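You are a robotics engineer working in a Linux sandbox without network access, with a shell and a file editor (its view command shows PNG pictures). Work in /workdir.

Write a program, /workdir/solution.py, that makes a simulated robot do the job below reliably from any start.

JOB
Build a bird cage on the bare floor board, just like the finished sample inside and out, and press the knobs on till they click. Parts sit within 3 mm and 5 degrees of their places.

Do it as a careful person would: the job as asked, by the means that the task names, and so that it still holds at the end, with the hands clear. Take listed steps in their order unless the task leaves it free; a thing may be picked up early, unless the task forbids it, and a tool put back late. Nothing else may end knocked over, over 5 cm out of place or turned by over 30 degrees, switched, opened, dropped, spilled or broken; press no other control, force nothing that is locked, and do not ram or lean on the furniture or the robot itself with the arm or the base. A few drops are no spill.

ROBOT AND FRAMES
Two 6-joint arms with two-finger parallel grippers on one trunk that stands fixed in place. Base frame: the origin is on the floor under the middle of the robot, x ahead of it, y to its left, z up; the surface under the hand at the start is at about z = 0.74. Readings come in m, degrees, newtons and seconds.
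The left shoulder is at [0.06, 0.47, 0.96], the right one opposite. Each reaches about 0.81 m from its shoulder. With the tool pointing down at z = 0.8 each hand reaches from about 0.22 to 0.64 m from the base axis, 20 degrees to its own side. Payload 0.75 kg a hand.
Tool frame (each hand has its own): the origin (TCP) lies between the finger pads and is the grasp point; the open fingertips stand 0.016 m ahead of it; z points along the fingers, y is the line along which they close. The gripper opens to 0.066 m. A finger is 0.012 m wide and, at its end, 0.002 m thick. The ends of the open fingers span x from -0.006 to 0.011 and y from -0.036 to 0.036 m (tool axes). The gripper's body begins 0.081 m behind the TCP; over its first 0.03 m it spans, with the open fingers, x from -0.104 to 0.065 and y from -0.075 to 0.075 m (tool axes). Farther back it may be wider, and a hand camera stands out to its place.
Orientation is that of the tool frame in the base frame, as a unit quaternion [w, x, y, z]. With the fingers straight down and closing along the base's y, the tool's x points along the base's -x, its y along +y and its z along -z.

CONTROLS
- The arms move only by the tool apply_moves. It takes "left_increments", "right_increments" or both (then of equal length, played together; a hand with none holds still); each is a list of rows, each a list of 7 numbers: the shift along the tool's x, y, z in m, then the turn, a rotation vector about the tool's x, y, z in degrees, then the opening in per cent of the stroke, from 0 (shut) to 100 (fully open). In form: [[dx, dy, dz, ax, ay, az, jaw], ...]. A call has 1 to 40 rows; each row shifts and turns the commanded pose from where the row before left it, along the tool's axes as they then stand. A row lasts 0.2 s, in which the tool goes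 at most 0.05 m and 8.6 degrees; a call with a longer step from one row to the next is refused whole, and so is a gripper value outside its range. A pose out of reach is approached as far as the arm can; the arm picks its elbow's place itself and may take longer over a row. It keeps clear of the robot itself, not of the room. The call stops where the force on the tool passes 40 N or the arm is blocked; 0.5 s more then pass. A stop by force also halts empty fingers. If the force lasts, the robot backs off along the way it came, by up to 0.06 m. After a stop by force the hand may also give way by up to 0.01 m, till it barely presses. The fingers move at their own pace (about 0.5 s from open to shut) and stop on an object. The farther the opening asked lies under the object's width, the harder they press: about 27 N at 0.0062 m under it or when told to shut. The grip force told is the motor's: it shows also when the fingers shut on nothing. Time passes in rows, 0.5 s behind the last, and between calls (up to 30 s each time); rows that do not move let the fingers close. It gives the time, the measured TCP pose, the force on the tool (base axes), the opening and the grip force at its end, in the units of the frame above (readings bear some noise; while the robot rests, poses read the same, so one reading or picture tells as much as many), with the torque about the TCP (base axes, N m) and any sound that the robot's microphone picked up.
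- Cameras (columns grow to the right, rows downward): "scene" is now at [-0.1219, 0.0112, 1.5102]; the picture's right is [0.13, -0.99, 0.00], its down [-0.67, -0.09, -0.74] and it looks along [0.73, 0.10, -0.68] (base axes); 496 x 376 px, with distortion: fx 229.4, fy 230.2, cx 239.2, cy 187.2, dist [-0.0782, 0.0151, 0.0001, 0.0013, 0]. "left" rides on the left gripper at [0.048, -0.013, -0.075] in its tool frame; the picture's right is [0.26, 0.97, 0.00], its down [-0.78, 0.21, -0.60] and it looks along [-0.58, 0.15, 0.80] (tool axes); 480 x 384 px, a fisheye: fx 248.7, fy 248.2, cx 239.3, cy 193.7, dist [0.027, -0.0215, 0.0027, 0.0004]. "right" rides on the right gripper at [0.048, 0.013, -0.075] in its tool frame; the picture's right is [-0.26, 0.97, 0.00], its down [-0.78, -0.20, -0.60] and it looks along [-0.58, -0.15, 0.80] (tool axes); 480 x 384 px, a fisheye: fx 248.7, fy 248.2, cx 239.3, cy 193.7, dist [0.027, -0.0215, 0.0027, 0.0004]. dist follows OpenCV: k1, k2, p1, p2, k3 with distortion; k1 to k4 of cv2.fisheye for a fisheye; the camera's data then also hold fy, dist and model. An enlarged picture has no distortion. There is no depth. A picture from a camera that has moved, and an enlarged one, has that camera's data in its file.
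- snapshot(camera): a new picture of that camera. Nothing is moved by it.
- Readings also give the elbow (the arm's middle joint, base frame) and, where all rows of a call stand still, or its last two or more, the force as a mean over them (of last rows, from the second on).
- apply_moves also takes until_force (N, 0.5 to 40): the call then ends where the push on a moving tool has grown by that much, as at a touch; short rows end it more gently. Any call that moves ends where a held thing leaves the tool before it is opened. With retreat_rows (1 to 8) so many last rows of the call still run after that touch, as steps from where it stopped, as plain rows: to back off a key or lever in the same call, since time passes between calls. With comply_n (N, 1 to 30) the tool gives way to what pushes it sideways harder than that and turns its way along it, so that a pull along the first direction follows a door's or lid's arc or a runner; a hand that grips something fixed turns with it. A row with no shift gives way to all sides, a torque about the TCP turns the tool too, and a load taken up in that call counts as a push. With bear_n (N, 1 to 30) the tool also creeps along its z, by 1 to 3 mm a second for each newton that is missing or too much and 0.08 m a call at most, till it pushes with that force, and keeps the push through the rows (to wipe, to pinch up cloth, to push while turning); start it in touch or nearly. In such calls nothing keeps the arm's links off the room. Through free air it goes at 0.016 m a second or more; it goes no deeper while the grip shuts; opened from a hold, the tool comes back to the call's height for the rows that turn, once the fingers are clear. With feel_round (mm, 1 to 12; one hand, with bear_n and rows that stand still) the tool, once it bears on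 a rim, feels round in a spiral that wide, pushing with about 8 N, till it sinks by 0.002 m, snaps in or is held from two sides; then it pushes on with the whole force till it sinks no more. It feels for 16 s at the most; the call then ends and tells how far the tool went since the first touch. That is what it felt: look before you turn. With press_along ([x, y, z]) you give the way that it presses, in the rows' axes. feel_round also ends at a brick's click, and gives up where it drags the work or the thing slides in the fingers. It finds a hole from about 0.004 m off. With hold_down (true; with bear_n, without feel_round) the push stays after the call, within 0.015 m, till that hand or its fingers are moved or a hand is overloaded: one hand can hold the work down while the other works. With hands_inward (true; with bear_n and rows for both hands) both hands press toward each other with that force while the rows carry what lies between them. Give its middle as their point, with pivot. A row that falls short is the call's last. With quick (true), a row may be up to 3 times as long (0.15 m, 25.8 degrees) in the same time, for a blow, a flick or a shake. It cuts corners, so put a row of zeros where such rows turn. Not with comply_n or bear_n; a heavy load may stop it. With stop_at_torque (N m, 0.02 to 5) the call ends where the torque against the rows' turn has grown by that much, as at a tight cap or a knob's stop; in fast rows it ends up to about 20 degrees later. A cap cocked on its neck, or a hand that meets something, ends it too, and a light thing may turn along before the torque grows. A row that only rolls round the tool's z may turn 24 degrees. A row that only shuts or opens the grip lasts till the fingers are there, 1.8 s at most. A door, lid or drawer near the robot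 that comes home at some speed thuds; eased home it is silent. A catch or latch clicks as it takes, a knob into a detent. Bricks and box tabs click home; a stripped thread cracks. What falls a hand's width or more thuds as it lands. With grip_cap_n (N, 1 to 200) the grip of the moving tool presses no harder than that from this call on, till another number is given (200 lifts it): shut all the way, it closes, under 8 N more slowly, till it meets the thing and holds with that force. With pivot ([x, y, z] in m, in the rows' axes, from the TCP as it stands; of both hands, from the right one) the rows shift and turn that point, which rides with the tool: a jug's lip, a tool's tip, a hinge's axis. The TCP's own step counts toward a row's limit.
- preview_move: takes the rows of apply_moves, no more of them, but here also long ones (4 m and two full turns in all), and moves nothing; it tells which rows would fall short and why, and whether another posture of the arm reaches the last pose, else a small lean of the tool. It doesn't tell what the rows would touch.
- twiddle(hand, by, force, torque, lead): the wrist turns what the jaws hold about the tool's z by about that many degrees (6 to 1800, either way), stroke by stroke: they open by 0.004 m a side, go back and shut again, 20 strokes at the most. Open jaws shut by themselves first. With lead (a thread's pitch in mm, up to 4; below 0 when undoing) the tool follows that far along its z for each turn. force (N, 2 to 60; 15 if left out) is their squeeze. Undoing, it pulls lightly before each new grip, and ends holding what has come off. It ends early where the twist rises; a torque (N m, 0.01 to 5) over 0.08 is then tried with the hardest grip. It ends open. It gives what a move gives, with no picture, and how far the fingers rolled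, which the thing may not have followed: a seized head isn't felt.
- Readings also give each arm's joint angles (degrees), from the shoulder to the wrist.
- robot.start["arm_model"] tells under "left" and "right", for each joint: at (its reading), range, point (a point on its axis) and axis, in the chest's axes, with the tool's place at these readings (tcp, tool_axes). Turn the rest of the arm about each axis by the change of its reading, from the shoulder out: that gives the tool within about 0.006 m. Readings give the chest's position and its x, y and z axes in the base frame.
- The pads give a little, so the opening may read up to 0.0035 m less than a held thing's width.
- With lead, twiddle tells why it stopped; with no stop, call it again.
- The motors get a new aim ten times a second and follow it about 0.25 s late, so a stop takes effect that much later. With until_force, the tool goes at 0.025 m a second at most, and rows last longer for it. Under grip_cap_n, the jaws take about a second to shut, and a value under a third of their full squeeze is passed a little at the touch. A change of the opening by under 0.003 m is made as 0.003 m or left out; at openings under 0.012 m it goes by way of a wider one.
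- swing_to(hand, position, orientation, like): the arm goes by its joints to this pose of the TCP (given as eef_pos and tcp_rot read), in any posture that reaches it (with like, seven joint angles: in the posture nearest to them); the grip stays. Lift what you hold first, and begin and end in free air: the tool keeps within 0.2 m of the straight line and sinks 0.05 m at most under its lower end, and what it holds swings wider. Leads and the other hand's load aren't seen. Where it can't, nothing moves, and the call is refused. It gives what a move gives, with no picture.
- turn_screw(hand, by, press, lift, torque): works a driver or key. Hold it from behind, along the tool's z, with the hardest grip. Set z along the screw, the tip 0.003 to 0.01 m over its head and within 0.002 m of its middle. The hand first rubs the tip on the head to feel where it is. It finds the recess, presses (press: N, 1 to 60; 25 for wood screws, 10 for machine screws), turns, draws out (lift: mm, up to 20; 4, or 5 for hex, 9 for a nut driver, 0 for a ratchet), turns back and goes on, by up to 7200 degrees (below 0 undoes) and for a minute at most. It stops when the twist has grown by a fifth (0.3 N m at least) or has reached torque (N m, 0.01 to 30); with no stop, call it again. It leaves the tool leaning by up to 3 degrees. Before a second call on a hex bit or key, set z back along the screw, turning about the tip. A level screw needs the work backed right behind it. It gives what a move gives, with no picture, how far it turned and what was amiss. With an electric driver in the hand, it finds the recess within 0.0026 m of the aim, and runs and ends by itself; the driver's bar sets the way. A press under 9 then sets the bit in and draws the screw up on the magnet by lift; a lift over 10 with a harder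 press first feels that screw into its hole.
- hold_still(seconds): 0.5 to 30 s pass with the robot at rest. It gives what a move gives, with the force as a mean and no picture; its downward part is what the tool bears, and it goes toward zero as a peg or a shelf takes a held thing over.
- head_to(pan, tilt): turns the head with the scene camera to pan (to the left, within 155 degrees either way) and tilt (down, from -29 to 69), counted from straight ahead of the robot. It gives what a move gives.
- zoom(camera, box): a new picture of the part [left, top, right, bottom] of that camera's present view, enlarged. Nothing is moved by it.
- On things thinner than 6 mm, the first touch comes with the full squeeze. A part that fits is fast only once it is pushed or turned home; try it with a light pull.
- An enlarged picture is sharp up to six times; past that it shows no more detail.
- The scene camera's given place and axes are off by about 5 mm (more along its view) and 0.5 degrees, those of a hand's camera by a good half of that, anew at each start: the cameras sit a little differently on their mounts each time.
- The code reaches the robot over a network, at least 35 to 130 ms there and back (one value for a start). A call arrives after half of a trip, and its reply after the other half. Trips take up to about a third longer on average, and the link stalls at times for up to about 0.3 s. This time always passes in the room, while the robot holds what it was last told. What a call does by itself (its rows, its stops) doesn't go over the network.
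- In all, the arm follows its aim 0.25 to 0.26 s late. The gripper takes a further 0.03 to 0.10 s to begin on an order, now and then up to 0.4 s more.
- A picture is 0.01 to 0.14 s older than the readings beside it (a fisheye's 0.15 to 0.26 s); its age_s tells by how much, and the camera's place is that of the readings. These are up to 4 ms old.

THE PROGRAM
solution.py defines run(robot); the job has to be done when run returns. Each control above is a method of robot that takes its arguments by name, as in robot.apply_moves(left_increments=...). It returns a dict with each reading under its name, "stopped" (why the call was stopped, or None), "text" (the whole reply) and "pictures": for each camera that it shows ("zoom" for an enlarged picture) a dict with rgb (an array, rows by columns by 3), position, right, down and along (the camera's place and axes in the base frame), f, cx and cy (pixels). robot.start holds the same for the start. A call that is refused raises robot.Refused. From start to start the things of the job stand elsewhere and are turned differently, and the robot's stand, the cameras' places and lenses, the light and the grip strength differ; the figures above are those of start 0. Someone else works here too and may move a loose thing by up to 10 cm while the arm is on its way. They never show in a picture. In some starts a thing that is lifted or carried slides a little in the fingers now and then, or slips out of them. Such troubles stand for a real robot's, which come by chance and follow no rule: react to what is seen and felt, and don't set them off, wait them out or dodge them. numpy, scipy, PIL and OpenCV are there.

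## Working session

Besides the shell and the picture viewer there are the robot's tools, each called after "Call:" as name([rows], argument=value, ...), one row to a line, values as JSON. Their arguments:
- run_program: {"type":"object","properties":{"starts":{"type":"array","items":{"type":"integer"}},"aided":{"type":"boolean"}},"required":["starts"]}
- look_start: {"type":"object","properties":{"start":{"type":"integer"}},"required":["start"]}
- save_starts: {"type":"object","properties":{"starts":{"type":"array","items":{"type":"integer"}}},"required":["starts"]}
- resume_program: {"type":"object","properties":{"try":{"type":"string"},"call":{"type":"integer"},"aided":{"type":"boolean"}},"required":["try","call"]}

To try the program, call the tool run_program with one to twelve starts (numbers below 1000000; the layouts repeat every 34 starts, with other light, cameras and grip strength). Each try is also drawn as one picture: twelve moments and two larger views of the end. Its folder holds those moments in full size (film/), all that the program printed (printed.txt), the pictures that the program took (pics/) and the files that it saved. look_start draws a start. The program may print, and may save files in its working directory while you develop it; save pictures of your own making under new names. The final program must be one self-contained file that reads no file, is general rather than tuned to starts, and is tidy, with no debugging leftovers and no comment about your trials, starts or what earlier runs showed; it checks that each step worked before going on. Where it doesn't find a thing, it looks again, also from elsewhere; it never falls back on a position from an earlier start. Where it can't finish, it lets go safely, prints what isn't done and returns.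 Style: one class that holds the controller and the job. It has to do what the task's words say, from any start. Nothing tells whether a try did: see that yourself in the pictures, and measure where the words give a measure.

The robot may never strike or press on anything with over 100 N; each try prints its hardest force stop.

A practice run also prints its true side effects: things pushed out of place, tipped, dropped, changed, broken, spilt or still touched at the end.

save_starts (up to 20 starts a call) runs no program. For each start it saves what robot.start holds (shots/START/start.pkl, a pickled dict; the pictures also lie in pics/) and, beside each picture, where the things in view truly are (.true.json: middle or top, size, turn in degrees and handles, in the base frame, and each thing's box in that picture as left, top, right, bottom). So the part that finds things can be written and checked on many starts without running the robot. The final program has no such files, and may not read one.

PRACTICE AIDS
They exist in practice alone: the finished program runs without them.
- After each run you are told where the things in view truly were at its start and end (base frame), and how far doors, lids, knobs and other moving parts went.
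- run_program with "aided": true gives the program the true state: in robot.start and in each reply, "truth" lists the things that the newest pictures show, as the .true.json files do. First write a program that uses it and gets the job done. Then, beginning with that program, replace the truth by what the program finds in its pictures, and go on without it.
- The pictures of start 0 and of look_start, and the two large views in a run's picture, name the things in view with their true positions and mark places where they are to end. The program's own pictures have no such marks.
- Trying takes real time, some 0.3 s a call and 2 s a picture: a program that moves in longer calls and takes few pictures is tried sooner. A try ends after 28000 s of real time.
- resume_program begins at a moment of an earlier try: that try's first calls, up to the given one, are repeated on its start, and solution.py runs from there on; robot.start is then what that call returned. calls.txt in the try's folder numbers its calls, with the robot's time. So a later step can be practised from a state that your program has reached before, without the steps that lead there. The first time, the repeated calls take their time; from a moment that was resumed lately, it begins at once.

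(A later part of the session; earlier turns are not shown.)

```bash
cd /workdir && cat src/a_geom.py src/b_shapes.py
```

```text
"""Builds the bird cage with both arms.

Every part, joint and camera is a frame with an uncertain pose. The parts' edges are fitted to the pictures, which
finds the parts and calibrates arms and cameras in one filter. Grips and paths are planned against those frames.
"""
import itertools
from types import SimpleNamespace

import cv2
import numpy as np
from scipy import ndimage
from scipy.sparse.csgraph import dijkstra
from scipy.spatial import ConvexHull
from scipy.spatial.transform import Rotation

MM = 1e-3
DEG = np.pi / 180
UP = np.array([0.0, 0.0, 1.0])


# ---------------------------------------------------------------- geometry

def rot(vector):
    return cv2.Rodrigues(np.asarray(vector, float))[0]


def rotvec(matrix):
    return Rotation.from_matrix(matrix[..., :3, :3]).as_rotvec()


def pose(place=(0, 0, 0), turn=None):
    T = np.eye(4)
    T[:3, 3] = place
    if turn is not None:
        T[:3, :3] = turn[:3, :3]
    return T


def shift(x=0.0, y=0.0, z=0.0):
    return pose((x, y, z))


def about(axis, degrees):
    """The turn about axis 0, 1 or 2 as a pose; for an array of angles, an array of poses."""
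    angle = np.asarray(degrees) * DEG
    T = np.tile(np.eye(4), angle.shape + (1, 1))
    i, j = (axis + 1) % 3, (axis + 2) % 3
    T[..., i, i] = T[..., j, j] = np.cos(angle)
    T[..., j, i] = np.sin(angle)
    T[..., i, j] = -np.sin(angle)
    return T


def flat(x, y, z, yaw):
    return shift(x, y, z) @ about(2, yaw)


def inv(T):
    return np.linalg.inv(T)


def apply(T, points):
    return np.asarray(points, float) @ T[:3, :3].T + T[:3, 3]


def nudged(T, twist):
    """T shifted, and turned about its own origin, along the axes it is given in."""
    return pose(T[:3, 3] + twist[:3], rot(twist[3:]) @ T[:3, :3])


def difference(A, B):
    """The twist that takes B to A."""
    return np.r_[A[:3, 3] - B[:3, 3], rotvec(A[:3, :3] @ B[:3, :3].T)]


def between(A, B, part):
    return nudged(A, part * difference(B, A))


def heading(vector):
    return np.arctan2(vector[1], vector[0]) / DEG


def wrap(angle, period=360.0):
    return (angle + period / 2) % period - period / 2


def length(vectors):
    return np.linalg.norm(vectors, axis=-1)


def unit(vectors):
    return vectors / (length(vectors)[..., None] + 1e-12)


def box_gaps(A, a, B, b):
    """How far boxes, given by poses and half sizes, lie apart, pair by pair; negative where they overlap."""
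    R = A[:, :3, :3].transpose(0, 2, 1) @ B[:, :3, :3]
    t = np.einsum("nji,nj->ni", A[:, :3, :3], B[:, :3, 3] - A[:, :3, 3])
    size = np.abs(R)
    first = np.abs(t) - a - np.einsum("nij,nj->ni", size, b)
    second = np.abs(np.einsum("ni,nij->nj", t, R)) - b - np.einsum("ni,nij->nj", a, size)
    one, two = [1, 2, 0], [2, 0, 1]
    crossed = (np.abs(t[:, two, None] * R[:, one] - t[:, one, None] * R[:, two])
               - a[:, one, None] * size[:, two] - a[:, two, None] * size[:, one]
               - b[:, None, one] * size[:, :, two] - b[:, None, two] * size[:, :, one])
    crossed = np.where(size < 0.9999, crossed / np.sqrt(np.maximum(1 - R * R, 1e-6)), -1.0)
    return np.max([first.max(1), second.max(1), crossed.max((1, 2))], axis=0)


# ---------------------------------------------------------------- shapes of the kit and the robot (mm)

ANY, GREEN, BROWN, PALE, RED, TEAL, DARK, ROUGH = range(8)
TABLE_Z = 0.74
SOCKETS = [(108, 68), (-108, 68), (-108, -68), (108, -68)]
PERCH_SOCKET, RECESS = (-45, 0), (52, 0)
TENON, POST_HEIGHT, PEG_TOP, WALL_HEIGHT, ROOF_THICKNESS = 13, 150, 174, 149, 8
KNOB_RADIUS, KNOB_LENGTH, CUP_HEIGHT, RECESS_DEPTH = 10.5, 27, 32, 12


def piece(points, stuff, tone=1.0, cut=False):
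    """A convex piece of a thing; with cut, a hollow in it."""
    points = np.asarray(points, float) * MM
    hull = ConvexHull(points)
    normals = hull.equations[:, :3]
    edges = [np.r_[points[np.delete(hull.simplices[i], k)].ravel(), normals[i], normals[j]]
             for i, others in enumerate(hull.neighbors) for k, j in enumerate(others)
             if j > i and normals[i] @ normals[j] < 0.9999]
    low, high = points.min(0), points.max(0)
    return SimpleNamespace(points=points, planes=np.unique(hull.equations.round(7), axis=0),
                           edges=np.reshape(edges, (-1, 4, 3)), area=hull.area, stuff=stuff, tone=tone, cut=cut,
                           middle=(low + high) / 2, half=(high - low) / 2)


def block(xs, ys, zs, stuff=ROUGH, **more):
    xs, ys = [(-s, s) if np.isscalar(s) else s for s in (xs, ys)]
    return piece(list(itertools.product(xs, ys, zs)), stuff, **more)


def turned(profile, stuff, at=(0, 0), sides=24, axes=np.eye(4), **more):
    """A round piece from its (radius, height) profile."""
    angles = (np.arange(sides) + 0.5) * 2 * np.pi / sides
    return piece(apply(axes, [(at[0] + r * np.cos(a), at[1] + r * np.sin(a), z) for r, z in profile for a in angles]),
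                 stuff, **more)


def shape(pieces, hull=None):
    """The pieces that show in pictures, and the boxes that must not be run into."""
    hull = [part for part in hull or pieces if not part.cut]
    return SimpleNamespace(pieces=pieces, middles=np.array([pose(part.middle) for part in hull]),
                           halves=np.array([part.half for part in hull]))


def wall_shape(half, door=False):
    inner = half - 12
    pieces = [block(xs, 3, (0, WALL_HEIGHT), PALE) for xs in ((-half, -inner), (inner, half))]
    pieces += [block(inner, 3, zs, PALE) for zs in ((0, 13), (71, 78), (136, WALL_HEIGHT))]
    hull = [block(half, 3, (0, WALL_HEIGHT))]
    if door:
        pieces += [block(xs, 5, (13, 71), RED) for xs in ((-32, -23), (23, 32))]
        pieces += [block(23, 5, zs, RED) for zs in ((13, 22), (62, 71))]
        hull += [block(32, 5, (13, 71))]
    return shape(pieces, hull)


def finger_shape(side):
    """A finger whose pad lies in y = 0."""
    waist = [(-20.4, 5.15, -36), (18.4, 5, -36), (18.3, 25.5, -36), (-12, 22, -36)]
    tip = [(-1.7, 0, 16.1), (8.1, 0, 16.1), (-1.7, 2.5, 16.1), (8.1, 2, 16.1)]
    root = [(x, y, z) for x, z in ((-22, -73), (29, -73), (29, -52)) for y in (8, 28)]
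    pieces = [piece(np.multiply(waist + end, (1, side, 1)), stuff) for end, stuff in ((tip, DARK), (root, ROUGH))]
    slices = [block((-1.7 - 0.34 * (16 - back), 8.1 + 0.2 * (16 - back)), (0, side * (2.3 + 0.44 * (16 - back))),
                    (back, front)) for front, back in ((16, 12), (12, 5), (5, -5), (-5, -19), (-19, -35))]
    return shape(pieces, slices + [block((-23, 32), (0, side * 28), (-73, -35))])


def all_shapes():
    board = [block(125, 85, (-20, 0), BROWN), block(35, (-103, -85), (-18.5, -1.5), RED)]
    board += [block((x - 6.2, x + 6.2), (y - 6.2, y + 6.2), (-14, 0.01), BROWN, tone=0.3, cut=True)
              for x, y in SOCKETS + [PERCH_SOCKET]]
    board += [turned([(20.3, 0.01), (20.3, -RECESS_DEPTH)], BROWN, RECESS, tone=0.5, cut=True)]
    strips = ((-10, -3.6), (3.6, 10))
    post = [block(5.6, 5.6, (-TENON, POST_HEIGHT), BROWN, tone=0.7),
            turned([(4, POST_HEIGHT), (4, PEG_TOP - 2), (2.6, PEG_TOP)], PALE)]
    post_hull = post + [block(10, 10, (0, POST_HEIGHT))]
    post += [block(xs, ys, (0, POST_HEIGHT), BROWN) for xs in strips for ys in strips]
    perch = [block(5.6, 5.6, (-TENON, 62), PALE), block(9.7, 9.7, (0, 4), PALE),
             turned([(5, -50), (5, 50)], PALE, (0, 65), axes=about(0, 90))]
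    cup = [turned([(18.5, 0), (19.1, 5), (19.1, CUP_HEIGHT)], TEAL),
           turned([(16, 3), (16, CUP_HEIGHT + 0.01)], TEAL, tone=0.6, cut=True)]
    knob = [turned([(KNOB_RADIUS, 0), (KNOB_RADIUS, 18.4), (8.9, 22.8), (4.7, 26.4), (1, KNOB_LENGTH)], RED),
            turned([(6.2, -0.01), (4.1, 2.2)], RED, tone=0.8, cut=True),
            turned([(4.1, 2.19), (4.1, 16)], RED, tone=0.3, cut=True)]
    top = (-ROOF_THICKNESS, 0)
    roof = [block(125, ys, top, PALE) for ys in ((-83, -53), (53, 83))]
    roof += [block(xs, 53, top, PALE) for xs in ((-125, -99), (-13, 13), (99, 125))]
    roof += [turned([(10.5, 0), (5.5, 23)], BROWN), turned([(5.5, 23), (11.8, 27), (11.8, 30.5), (8, 33)], BROWN)]
    roof += [turned([(4.7, 0.01), (4.7, -ROOF_THICKNESS)], ANY, at, tone=0.4, cut=True) for at in SOCKETS]
    rails = ((-53, -37), (37, 53))
    rack_base = [block(53, 125, (-8, 0), PALE, tone=0.8)]
    wall_rack = rack_base + [block(xs, ys, (0, 22), PALE, tone=0.8) for xs in rails for ys in (
        (-125, -108.7), (-101.3, -38.7), (-31.3, 31.3), (38.7, 101.3), (108.7, 125))]
    hand = [block(26, 75, (-108, -73)), block((26, 66), 26, (-101, -78)),
            block((-106, -26), 28, (-136, -81)), block((-42, 24), 28, (-175, -108))]
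    return {"board": shape(board), "post": shape(post, post_hull), "perch": shape(perch), "cup": shape(cup),
            "knob": shape(knob), "roof": shape(roof, [block(125, 83, top), block(12, 12, (0, 33))]),
            "short wall": wall_shape(62), "long wall": wall_shape(102), "door wall": wall_shape(102, True),
            "post rack": shape([block(126, 30, (-20, 0), PALE, tone=0.9)]),
            "wall rack": shape(wall_rack, rack_base + [block(xs, 125, (0, 22)) for xs in rails]),
            "platform": shape([block((-300, 200), 650, (0, 835))]),
            "upper arm": shape([block((-30, 30), 52, (-25, 325)), block((30, 90), 45, (275, 325))]),
            "forearm": shape([block(28, 52, (-25, 200))]), "wrist": shape([block(28, 42, (0, 115))]),
            "knuckle": shape([block(30, 36, (-20, 30))]), "hand": shape(hand),
            "finger 1": finger_shape(1), "finger -1": finger_shape(-1)}


SHAPES = all_shapes()
ROOF_TOP = POST_HEIGHT + ROOF_THICKNESS
# The finished cage: each part's place on the board (mm), its turn, and the turn after which it looks the same.
DESIGN = ([("perch", (*PERCH_SOCKET, 0), 0, 180), ("cup", (*RECESS, -RECESS_DEPTH), 0, 30)]
          + [("post", (*at, 0), 0, 90) for at in SOCKETS]
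          + [("short wall", (x, 0, 0), 90, 180) for x in (-108, 108)]
          + [("door wall", (0, -68, 0), 0, 180), ("long wall", (0, 68, 0), 0, 180), ("roof", (0, 0, ROOF_TOP), 0, 180)]
          + [("knob", (*at, ROOF_TOP), 0, 15) for at in SOCKETS])
# What the racks hold, and how each loose thing rests on the table.
RACKED = {"post rack": [("perch", (-100, 0, 0), 0)] + [("post", (x, 0, 0), 0) for x in (-50, 0, 50, 100)],
          "wall rack": [(kind, (0, y, 0), 0) for kind, y in
                        (("short wall", -105), ("short wall", -35), ("door wall", 35), ("long wall", 105))]}
RESTS = {kind: shift(z=TABLE_Z + height * MM) for kind, height in
         (("board", 20), ("post rack", 20), ("wall rack", 8), ("roof", ROOF_THICKNESS), ("cup", 0))}
RESTS["knob"] = shift(-KNOB_LENGTH / 2 * MM, 0, TABLE_Z + KNOB_RADIUS * MM) @ about(1, 90)
# How far each part may sit from its nominal pose in its holder, along and about its own axes (mm, degrees).
PLAY = {"post": ((0.4, 0.4, 0.1), (0.3, 0.3, 2.5)), "perch": ((0.4, 0.4, 0.1), (0.3, 0.3, 2.5)),
        "wall": ((0.6, 0.6, 0.1), (0.4, 0.1, 0.5)), "cup": ((0.8, 0.8, 0.1), 0), "knob": (0.6, 0.5),
        "roof": ((0.8, 0.8, 0.2), (0.1, 0.1, 0.5))}
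WORK_AREA = np.array([(0.2, -0.72), (1.0, 0.72)])


# ---------------------------------------------------------------- frames and the doubt about them

def frame(name, local=np.eye(4), parent=None, kind=None):
    """A pose that may ride on another one and may have a shape."""
    return SimpleNamespace(name=name, local=local.copy(), parent=parent, kind=kind, shape=SHAPES.get(kind), slot=None)


def world(thing):
    return thing.local if thing.parent is None else world(thing.parent) @ thing.local


def put(thing, T):
    thing.local = T.copy() if thing.parent is None else inv(world(thing.parent)) @ T


def attach(thing, parent):
    T = world(thing)
    thing.parent = parent
    put(thing, T)


def rides_on(thing, other):
    return thing is not None and (thing is other or rides_on(thing.parent, other))


def loosen(belief, thing, place, turn, axes=np.eye(4), afresh=False, pivot=None):
    """Add to the doubt about a frame's pose on its parent, or begin it afresh.

    It is given in mm along the axes, and in degrees about them at the pivot or else at the frame's origin.
    """
    if thing.slot is None:
        thing.slot = slice(len(belief.cov), len(belief.cov) + 6)
        belief.frames.append(thing)
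        belief.cov = np.pad(belief.cov, (0, 6))
    if afresh:
        belief.cov[thing.slot] = belief.cov[:, thing.slot] = 0
    own = np.kron(np.eye(2), world(thing)[:3, :3].T @ axes[:3, :3])
    if pivot is not None:
        own[:3, 3:] = np.cross(apply(inv(world(thing)), pivot), own[3:, 3:].T).T
    root = own * np.r_[np.ones(3) * place * MM, np.ones(3) * turn * DEG]
    belief.cov[thing.slot, thing.slot] += root @ root.T


def leverage(belief, thing, point=np.zeros(3)):
    """How the belief's entries shift and turn a point that rides on the thing."""
    out = np.zeros((6, len(belief.cov)))
    while thing is not None:
        if thing.slot is not None:
            T = world(thing)
            out[:, thing.slot] = np.kron(np.eye(2), T[:3, :3])
            out[:3, thing.slot][:, 3:] = np.cross(T[:3, :3].T, point - T[:3, 3]).T
        thing = thing.parent
    return out


def doubt(belief, thing, other, point):
    """The deviations of the thing against the other frame at a point, along the base's axes."""
    lever = leverage(belief, thing, point) - leverage(belief, other, point)
    return np.sqrt(np.maximum(np.einsum("ij,jk,ik->i", lever, belief.cov, lever, optimize=True), 0))


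def corners(things):
    """The corners of the things' boxes."""
    signs = np.array(list(itertools.product((-1, 1), repeat=3)))
    return np.vstack([apply(world(thing) @ T, signs * half) for thing in things
                      for T, half in zip(thing.shape.middles, thing.shape.halves)])


def centre(thing):
    points = corners([thing])
    return (points.min(0) + points.max(0)) / 2


def samples(thing, T=None):
    """Points spread through a thing's boxes, where it is or at the given pose."""
    grid = np.array(list(itertools.product((-1, 0, 1), repeat=3)))
    return np.vstack([apply((world(thing) if T is None else T) @ middle, grid * half)
                      for middle, half in zip(thing.shape.middles, thing.shape.halves)])


def knob_turns(T, step):
    """A lying knob turned about its middle by all multiples of the step."""
    x, y, _ = apply(T, (0, 0, KNOB_LENGTH / 2 * MM))
    return flat(x, y, 0, heading(T[:, 2]) + np.arange(0, 360, step)) @ RESTS["knob"]


def remember(belief):
    return [(thing, thing.local.copy()) for thing in belief.frames], belief.cov.copy()


def recall(belief, memory):
    for thing, local in memory[0]:
        thing.local = local.copy()
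    belief.cov = np.pad(memory[1], (0, len(belief.cov) - len(memory[1])))
```

```bash
cd /workdir && cat src/c_vision.py
```

```text
# ---------------------------------------------------------------- fitting shapes to pictures

# Each stuff's hue as (log red/green, log blue/green): over-exposed, pale and deep, and the leeway round these.
HUES = {GREEN: ([(-0.10, -0.12), (-0.17, -0.19), (-0.25, -0.27)], 0.045),
        BROWN: ([(0.15, -0.26), (0.39, -0.33), (0.66, -0.68)], 0.07),
        PALE: ([(-0.02, -0.25), (0.17, -0.40), (0.22, -0.65)], 0.07),
        RED: ([(0.35, -0.11), (0.72, -0.14), (1.08, -0.28)], 0.10),
        TEAL: ([(-0.25, -0.06), (-0.45, -0.09), (-0.70, -0.10)], 0.07),
        DARK: ([(-0.04, -0.10), (-0.04, -0.10), (-0.04, 0.04)], 0.09)}
TABLE_HUE = np.array([-0.20, -0.22])


def hue_distances():
    """A table of how many leeways each hue lies from each stuff, for plain and for over-exposed pixels."""
    grid = np.stack(np.meshgrid(*[np.arange(-128, 128) / 80] * 2, indexing="ij"), -1)
    table = np.zeros((2, 256, 256, 8), np.float32)
    for stuff, (corners, leeway) in HUES.items():
        washed, plain = [np.linalg.norm(grid[:, :, None] - np.linspace(a, b, 16), axis=-1).min(-1) / leeway
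                         for a, b in zip(corners, corners[1:])]
        table[0, ..., stuff], table[1, ..., stuff] = plain, np.minimum(plain, washed)
    return table


HUE_DISTANCES = hue_distances()


def lens_pose(lens):
    axes = Rotation.from_matrix(np.array([lens["right"], lens["down"], lens["along"]], float).T)
    return pose(lens["position"], axes.as_matrix())


def project(lens, points):
    """Pixels of points that are given in the camera's frame."""
    x, y, z = np.atleast_2d(points).T
    k = lens.get("dist")
    if lens.get("model") == "fisheye":
        r = np.hypot(x, y) + 1e-12
        t = np.arctan2(r, z)
        gain = t * (1 + k[0] * t ** 2 + k[1] * t ** 4 + k[2] * t ** 6 + k[3] * t ** 8) / r
        x, y = x * gain, y * gain
    else:
        x, y = x / np.maximum(z, 1e-3), y / np.maximum(z, 1e-3)
        if lens.get("model") == "radial":
            r = x * x + y * y
            gain = 1 + k[0] * r + k[1] * r * r
            x, y = (x * gain + 2 * k[2] * x * y + k[3] * (r + 2 * x * x),
                    y * gain + k[2] * (r + 2 * y * y) + 2 * k[3] * x * y)
    return np.stack([lens["f"] * x + lens["cx"], lens.get("fy", lens["f"]) * y + lens["cy"]], 1)


def sight_lines(view, uv):
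    """The rays through pixels, in the base frame."""
    lens = view.lens
    matrix = np.array([[lens["f"], 0, lens["cx"]], [0, lens.get("fy", lens["f"]), lens["cy"]], [0, 0, 1]])
    undo = cv2.fisheye.undistortPoints if lens.get("model") == "fisheye" else cv2.undistortPoints
    plain = undo(np.asarray(uv, float).reshape(-1, 1, 2), matrix, np.array(lens.get("dist", np.zeros(4)), float))
    return unit(np.c_[plain.reshape(-1, 2), np.ones(len(plain))]) @ world(view.camera)[:3, :3].T


def pixels(view, points):
    return project(view.lens, apply(inv(world(view.camera)), np.atleast_2d(points)))


def hues(colours):
    logs = np.log(colours + 4.0)
    return logs[..., [0, 2]] - logs[..., 1:2]


def likeness(colours, tint):
    """How well each colour goes with each stuff, from 0 to 1, along a new last axis."""
    level = colours.max(-1)
    index = np.clip(np.rint((hues(colours) - tint) * 80) + 128, 0, 255).astype(int)
    far = HUE_DISTANCES[(level > 235).astype(int), index[..., 0], index[..., 1]] / (0.9 + 12 / (level[..., None] + 8))
    like = 1 / (1 + np.square(far * far / 4))
    like[..., DARK] *= level < 150
    return like


def colour_cast(view):
    """How the table's hue in a picture differs from the usual one; None if too little of it shows."""
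    colours = cv2.blur(view.rgb, (5, 5))[2::6, 2::6]
    rows, columns = np.indices(colours.shape[:2]) * 6 + 2
    rays, eye = sight_lines(view, np.c_[columns.ravel(), rows.ravel()]), world(view.camera)[:3, 3]
    spots = eye + rays * ((TABLE_Z - eye[2]) / np.minimum(rays[:, 2:], -0.01))
    colours = colours.reshape(-1, 3)
    hue = hues(colours)
    table = (np.abs(spots[:, 0] - 0.55) < 0.25) & (np.abs(spots[:, 1]) < 0.5) & (np.abs(colours[:, 1] - 140) < 90)
    table &= (hue[:, 0] < -0.04) & (hue[:, 1] < -0.08) & (hue.sum(1) < -0.24) & (hue.sum(1) > -0.65)
    return np.median(hue[table], 0) - TABLE_HUE if table.sum() > 100 else None


def table_edge(view):
    """The table's front edge, as the line that gives x from y."""
    xs, ys = np.arange(0.17, 0.6, 0.003), np.arange(-0.36, 0.4, 0.008)
    spots = np.array([(x, y, TABLE_Z - 0.025) for y in ys for x in xs])
    uv = pixels(view, spots).reshape(len(ys), len(xs), 2).astype(np.float32)
    green = likeness(cv2.remap(view.rgb, uv, None, cv2.INTER_LINEAR), view.camera.tint)[..., GREEN] > 0.4
    fronts = xs[ndimage.binary_opening(green, np.ones((3, 5))).argmax(1)]
    half = len(ys) // 2
    slope = np.median((fronts[-half:] - fronts[:half]) / (ys[-half:] - ys[:half]))
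    return np.poly1d([slope, np.median(fronts - slope * ys)])


def cast(things, eye, rays):
    """What rays from the eye meet first: depth, stuff, tone, normal and the thing's number."""
    depth = np.where(rays[:, 2] < -0.05, (TABLE_Z - eye[2]) / np.minimum(rays[:, 2], -0.05), 9.0) + 0.02
    stuff, tone = np.full(len(rays), ANY), np.ones(len(rays))
    normal, owner = np.tile(UP, (len(rays), 1)), np.full(len(rays), -1)
    for number, thing in enumerate(things):
        T = world(thing)
        start, ways = (eye - T[:3, 3]) @ T[:3, :3], rays @ T[:3, :3]
        for part in thing.shape.pieces:
            towards = part.middle - start
            outside = towards @ towards - part.half @ part.half
            near = ways @ towards > (np.sqrt(outside) if outside > 0 else -9)
            near = np.flatnonzero(near & (owner == number) if part.cut else near)
            if not len(near):
                continue
            slope = ways[near] @ part.planes[:, :3].T + 1e-15
            reach = -(part.planes[:, :3] @ start + part.planes[:, 3]) / slope
            ins, outs = np.where(slope < 0, reach, -np.inf), np.where(slope > 0, reach, np.inf)
            enter, leave = ins.max(1), outs.min(1)
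            if part.cut:
                hit = (enter < depth[near] + 1e-6) & (depth[near] < leave)
                found, faces = leave[hit], -part.planes[outs[hit].argmin(1), :3]
            else:
                hit = (enter < leave) & (enter > 0) & (enter < depth[near])
                found, faces = enter[hit], part.planes[ins[hit].argmax(1), :3]
            hit = near[hit]
            depth[hit], normal[hit], owner[hit] = found, faces @ T[:3, :3].T, number
            stuff[hit], tone[hit] = part.stuff, part.tone
    return SimpleNamespace(depth=depth, stuff=stuff, tone=tone * (1 + 0.25 * normal[:, 2]), normal=normal, owner=owner)


def outline(view, thing, gap):
    """Points along a thing's edges that face the camera, some pixels apart, with the edges' directions."""
    T = world(thing)
    eye = apply(inv(T), world(view.camera)[:3, 3])
    ends = []
    for part in thing.shape.pieces:
        a, b, first, second = part.edges.transpose(1, 0, 2)
        facing = [np.sum(n * (eye - a), 1) > 0 for n in (first, second)]
        sharp = (np.sum(first * second, 1) < 0.8) & (part.stuff != DARK)
        shows = sharp if part.cut else (facing[0] != facing[1]) | (sharp & facing[0])
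        ends.append(part.edges[shows & (part.stuff != ROUGH), :2])
    a, b = np.concatenate(ends).transpose(1, 0, 2)
    ray = (a + b) / 2 - eye
    span = np.minimum(length(np.cross(b - a, ray)) / np.sum(ray * ray, 1) * view.lens["f"], 1500)
    total = np.cumsum(span)
    along = np.arange(gap / 2, span.sum(), gap)
    edge = np.searchsorted(total, along)
    part = (total[edge] - along) / span[edge]
    return apply(T, a[edge] + (b - a)[edge] * part[:, None]), unit(b - a)[edge] @ T[:3, :3].T


def in_picture(view, points, margin=4):
    eye = world(view.camera)
    uv = pixels(view, points)
    inside = np.all((uv > margin) & (uv < np.array(view.rgb.shape[1::-1]) - 1 - margin), 1)
    return inside & (unit(points - eye[:3, 3]) @ eye[:3, 2] > 0.5)


def edge_marks(view, things, targets, most=600):
    """The targets' edge points that ought to show in the picture, with the stuff on either side of each."""
    eye = world(view.camera)[:3, 3]
    found = []
    for number, thing in enumerate(targets):
        points, ways = outline(view, thing, 3.0)
        keep = np.flatnonzero(in_picture(view, points)) if len(points) else np.zeros(0, int)
        keep = keep[::1 + len(keep) // most]
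        found.append((points[keep], ways[keep], np.full(len(keep), number)))
    points, ways, target = map(np.concatenate, zip(*found))
    if not len(points):
        return None
    depth, across, uv = length(points - eye), unit(np.cross(points - eye, ways)), pixels(view, points)
    tangent = unit(pixels(view, points + 1e-5 * ways) - uv)
    normal = tangent[:, ::-1] * (1, -1)
    gain = np.sum((pixels(view, points + 1e-5 * across) - uv) * normal, 1) / 1e-5
    step = across / np.where(np.abs(gain) < 1, 1, gain)[:, None]
    beside = np.concatenate([points - 1.5 * step, points + 1.5 * step, points - 1e-5 * across, points + 1e-5 * across])
    hits = cast(things, eye, unit(beside - eye))
    left, right, inner, outer = [SimpleNamespace(**{key: value[k * len(points):(k + 1) * len(points)]
                                                    for key, value in vars(hits).items()}) for k in range(4)]
    seen = (np.abs(inner.depth - depth) < 0.0015) | (np.abs(outer.depth - depth) < 0.0015)
    seen &= np.minimum(inner.depth, outer.depth) > depth - 0.0015
    same, contrast = left.stuff == right.stuff, np.log(right.tone / left.tone)
    seen &= ~same | (np.sum(left.normal * right.normal, 1) < 0.8) | (np.abs(contrast) > 0.2) \
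        | (np.abs(left.depth - right.depth) > 0.02)
    seen &= np.minimum(left.stuff, right.stuff) < DARK
    for side in (left, right):
        seen &= (side.stuff != ROUGH) | (side.depth > depth + 0.01)
    if not seen.any():
        return None
    return SimpleNamespace(view=view, points=points[seen], push=(across * gain[:, None])[seen], uv=uv[seen],
                           tangent=tangent[seen], normal=normal[seen], target=target[seen], contrast=contrast[seen],
                           sides=np.stack([left.stuff, right.stuff])[:, seen] % ROUGH)


def find_edges(marks, reach):
    """Score each pixel within reach across each mark as the edge that the mark stands for."""
    view, rows = marks.view, np.arange(len(marks.uv))
    offsets = np.arange(-reach - 3, reach + 4)
    line = marks.uv[:, None] + offsets[:, None] * marks.normal[:, None]
    profile = sum(cv2.remap(view.rgb, (line + k * marks.tangent[:, None]).astype(np.float32), None, cv2.INTER_LINEAR,
                            borderMode=cv2.BORDER_REPLICATE) for k in (-1.3, 0, 1.3)) / 3
    change = (profile[:, 2:] - profile[:, :-2]) / (profile[:, 2:] + profile[:, :-2] + 50).mean(2, keepdims=True)
    light = change.mean(2)
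    strength = np.sqrt(light ** 2 + 3 * change.var(2))
    before, peak, after = strength[:, 1:-3], strength[:, 2:-2], strength[:, 3:-1]
    score = np.clip((peak - 0.012) / (peak + 0.03), 0, 1) * (peak >= before) * (peak > after)
    like, same = likeness(profile, view.camera.tint), (marks.sides[0] == marks.sides[1])[:, None]
    for own, rival, window in ((*marks.sides, slice(1, -5)), (*marks.sides[::-1], slice(5, -1))):
        unlike = 1 - np.where(rival == DARK, 0.5, 0.8)[:, None] * like[rows, :, rival] * ~same
        score *= np.where((own == ANY)[:, None], unlike, like[rows, :, own])[:, window]
    wrong_way = (light[:, 2:-2] * marks.contrast[:, None] < 0) & (np.abs(marks.contrast[:, None]) > 0.25)
    marks.score = score * np.where(same, np.where(wrong_way, 0.15, 0.6), 1.0)
    marks.place = offsets[3:-3] + 0.5 * (after - before) / np.maximum(2 * peak - after - before, 1e-6) * (score > 0)


def sensitivity(belief, marks, targets):
    """Pixels that each mark moves across its edge for each of the belief's entries."""
    rates = np.hstack([marks.push, np.cross(marks.points, marks.push)])
    out, camera = np.zeros((len(rates), len(belief.cov))), leverage(belief, marks.view.camera)
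    for number, thing in enumerate(targets):
        out[marks.target == number] = rates[marks.target == number] @ (leverage(belief, thing) - camera)
    return out


def best_guess(J, score, chance):
    """The step, within the deviations, that lays most marks on edges: a narrowing random search."""
    reach = score.shape[1] // 2
    pick = chance.permutation(len(J))[:350]
    J, score = J[pick], score[pick]
    size, axes = np.linalg.svd(J / np.sqrt(len(J)), full_matrices=False)[1:]
    axes, size = axes[size > 0.5][:9].T, size[size > 0.5][:9]
    if not len(size):
        return np.zeros(J.shape[1])
    moves, rows = (J @ axes).astype(np.float32), np.arange(len(J)) * (2 * reach + 3)
    tries, blur = 1.3 * chance.standard_normal((2500, len(size))), max(size.max() / 4, 1.0)
    tries[0] = 0
    while True:
        width = int(2 * blur)
        kernel = -0.5 * (np.arange(-width, width + 1)[None] / blur) ** 2
        field = np.exp(ndimage.grey_dilation(np.log(score + 1e-4), structure=kernel, mode="constant", cval=-9))
        field = np.pad(field, ((0, 0), (1, 1))).ravel()
        at = np.clip(np.rint(tries.astype(np.float32) @ moves.T).astype(int) + reach + 1, 0, 2 * reach + 2)
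        best = tries[np.argsort(0.002 * np.sum(tries ** 2, 1) - field[rows + at].mean(1))[:25]]
        if blur <= 0.8:
            return axes @ best[0]
        jitter = chance.standard_normal((1000, len(size))) * np.minimum(blur / size, 0.7)
        tries = np.vstack([best, np.tile(best, (40, 1)) + jitter * chance.uniform(0.2, 1, (1000, 1))])
        blur = max(blur * 0.65, 0.8)


def shares(marks, targets):
    """Weights that keep one target in one picture from counting for more than some dozens of marks."""
    group = np.concatenate([k * len(targets) + m.target for k, m in enumerate(marks)])
    return np.minimum(1, 40 / np.bincount(group)[group])


def fit(belief, views, things, targets):
    """Update the belief so that the targets' edges lie on those in the pictures; tell how well each one matches."""
    values, axes = np.linalg.eigh(belief.cov)
    root = (axes * np.sqrt(np.abs(values)))[:, values > 1e-13]
    starts = remember(belief)[0]
    past, information = np.zeros(root.shape[1]), np.eye(root.shape[1])
    for stage, blurs in (("search", (1.5, 1.0)), ("wide", (2.5, 1.8, 1.2, 1.0)), ("close", (1.0, 0.8, 0.7, 0.7))):
        marks = [m for m in (edge_marks(view, things, targets) for view in views) if m]
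        if not marks:
            break
        J = np.vstack([sensitivity(belief, m, targets) for m in marks]) @ root
        reach = {"wide": 7, "close": 4}.get(stage) or int(np.clip(3 * np.percentile(length(J), 85), 5, 90))
        for m in marks:
            find_edges(m, reach)
        score, place = np.vstack([m.score for m in marks]), np.vstack([m.place for m in marks])
        step = best_guess(J, score, np.random.default_rng(0)) if stage == "search" else np.zeros(len(past))
        share, rows = shares(marks, targets), np.arange(len(J))
        for blur in blurs:
            nearness = score * np.exp(-0.5 * ((place - (J @ step)[:, None]) / blur) ** 2)
            chosen = nearness.argmax(1)
            weight = nearness[rows, chosen] * share / blur ** 2
            information = J.T @ (J * weight[:, None]) + np.eye(len(past))
            step = np.linalg.solve(information, J.T @ (weight * place[rows, chosen]) - past)
        past = past + step
        for (thing, start), twist in zip(starts, (root @ past).reshape(-1, 6)):
            thing.local = start @ pose(twist[:3], rot(twist[3:]))
    belief.cov = root @ np.linalg.solve(information, root.T)
    hits, target = np.zeros(0), np.zeros(0, int)
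    if marks:
        hits = np.any((score > 0.1) & (np.abs(place - (J @ step)[:, None]) < 1.2), 1)
        target = np.concatenate([m.target for m in marks])
    return SimpleNamespace(match={t.name: hits[target == k].sum() / (np.sum(target == k) + 3) for k, t in enumerate(targets)},
                           count={t.name: np.sum(target == k) for k, t in enumerate(targets)},
                           overall=hits.sum() / (len(hits) + 10), strain=float(length(past)))


def unexplained(view, things):
    """The picture's likeness to each stuff, but for what the known things and the robot cover."""
    rows, columns = np.indices(view.rgb[::3, ::3].shape[:2]) * 3 + 1
    rays = sight_lines(view, np.c_[columns.ravel(), rows.ravel()])
    stuff = cast(things, world(view.camera)[:3, 3], rays).stuff.reshape(rows.shape)
    like = likeness(cv2.blur(view.rgb, (2, 2)), view.camera.tint)
    for kind in (BROWN, PALE, RED, TEAL):
        known = np.kron(ndimage.binary_dilation(stuff == kind), np.ones((3, 3), bool))
        like[..., kind] *= 1 - 0.8 * known[:like.shape[0], :like.shape[1]]
    return like


def likely_poses(view, like, group, rest, region, chance, count=4):
    """Poses on the table, the likeliest first, in which a group of things falls on pixels of its own colours.

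    The group rides on its first thing, which rests in the given way; region holds the limits of x and y.
    """
    parts = [(part, rest @ inv(world(group[0])) @ world(thing)) for thing in group for part in thing.shape.pieces
             if not part.cut and part.stuff != ROUGH]
    areas = np.array([part.area for part, _ in parts])
    drawn = [parts[k] for k in chance.choice(len(parts), 160, p=areas / areas.sum())]
    points = np.array([apply(T, chance.dirichlet(np.full(len(part.points), 0.25)) @ part.points) for part, T in drawn])
    stuff = np.array([part.stuff for part, _ in drawn])
    main = np.bincount(stuff).argmax()
    rows, columns = np.nonzero(like[..., main] > 0.5)
    if not len(rows):
        return []
    eye, size = world(view.camera), np.ptp(points, axis=0).max()
    pick, anchor = chance.integers(len(rows), size=20000), points[chance.choice(np.flatnonzero(stuff == main), 20000)]
    rays = sight_lines(view, np.c_[columns[pick], rows[pick]])
    spots = eye[:3, 3] + rays * (anchor[:, 2:] - eye[2, 3]) / np.minimum(rays[:, 2:], -0.01)
    turn = chance.uniform(-np.pi, np.pi, len(pick))
    place = spots[:, :2] @ (1, 1j) - np.exp(1j * turn) * (anchor[:, :2] @ (1, 1j))
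    tries = np.c_[place.real, place.imag, turn]
    tries = tries[np.all((tries[:, :2] > region[0]) & (tries[:, :2] < region[1]), 1)][:4000]
    for blur in (0.05, 0.025, 0.012, 0.006):
        if not len(tries):
            return []
        level = tries[:, :1] + 1j * tries[:, 1:2] + np.exp(1j * tries[:, 2:]) * (points[:, :2] @ (1, 1j))
        uv = pixels(view, np.c_[level.real.ravel(), level.imag.ravel(), np.tile(points[:, 2], len(tries))])
        spread = max(blur * size * view.lens["f"] / np.median(length(spots - eye[:3, 3])), 0.5)
        field = np.pad(cv2.GaussianBlur(like, (0, 0), spread), ((1, 1), (1, 1), (0, 0)))
        u, v = np.clip(np.rint(uv + 1), 0, np.array(field.shape[1::-1]) - 1).astype(int).T
        worth = field[v, u, np.tile(stuff, len(tries))].reshape(len(tries), -1).mean(1)
        best = []
        while len(best) < 3 * count and worth.max() > 0.15:
            best.append(tries[worth.argmax()])
            apart = tries - best[-1]
            worth[(length(apart[:, :2]) < 0.15 * size + 0.01) & (np.cos(apart[:, 2]) > (0.85 if size > 0.05 else -2))] = 0
        best = np.reshape(best, (-1, 3))
        jitter = chance.standard_normal((100 * len(best), 3)) * (size, size, 2) * 1.2 * blur
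        tries = np.vstack([best, np.tile(best, (100, 1)) + jitter])
    return [flat(x, y, 0, turn / DEG) @ rest for x, y, turn in best[:count]]
```

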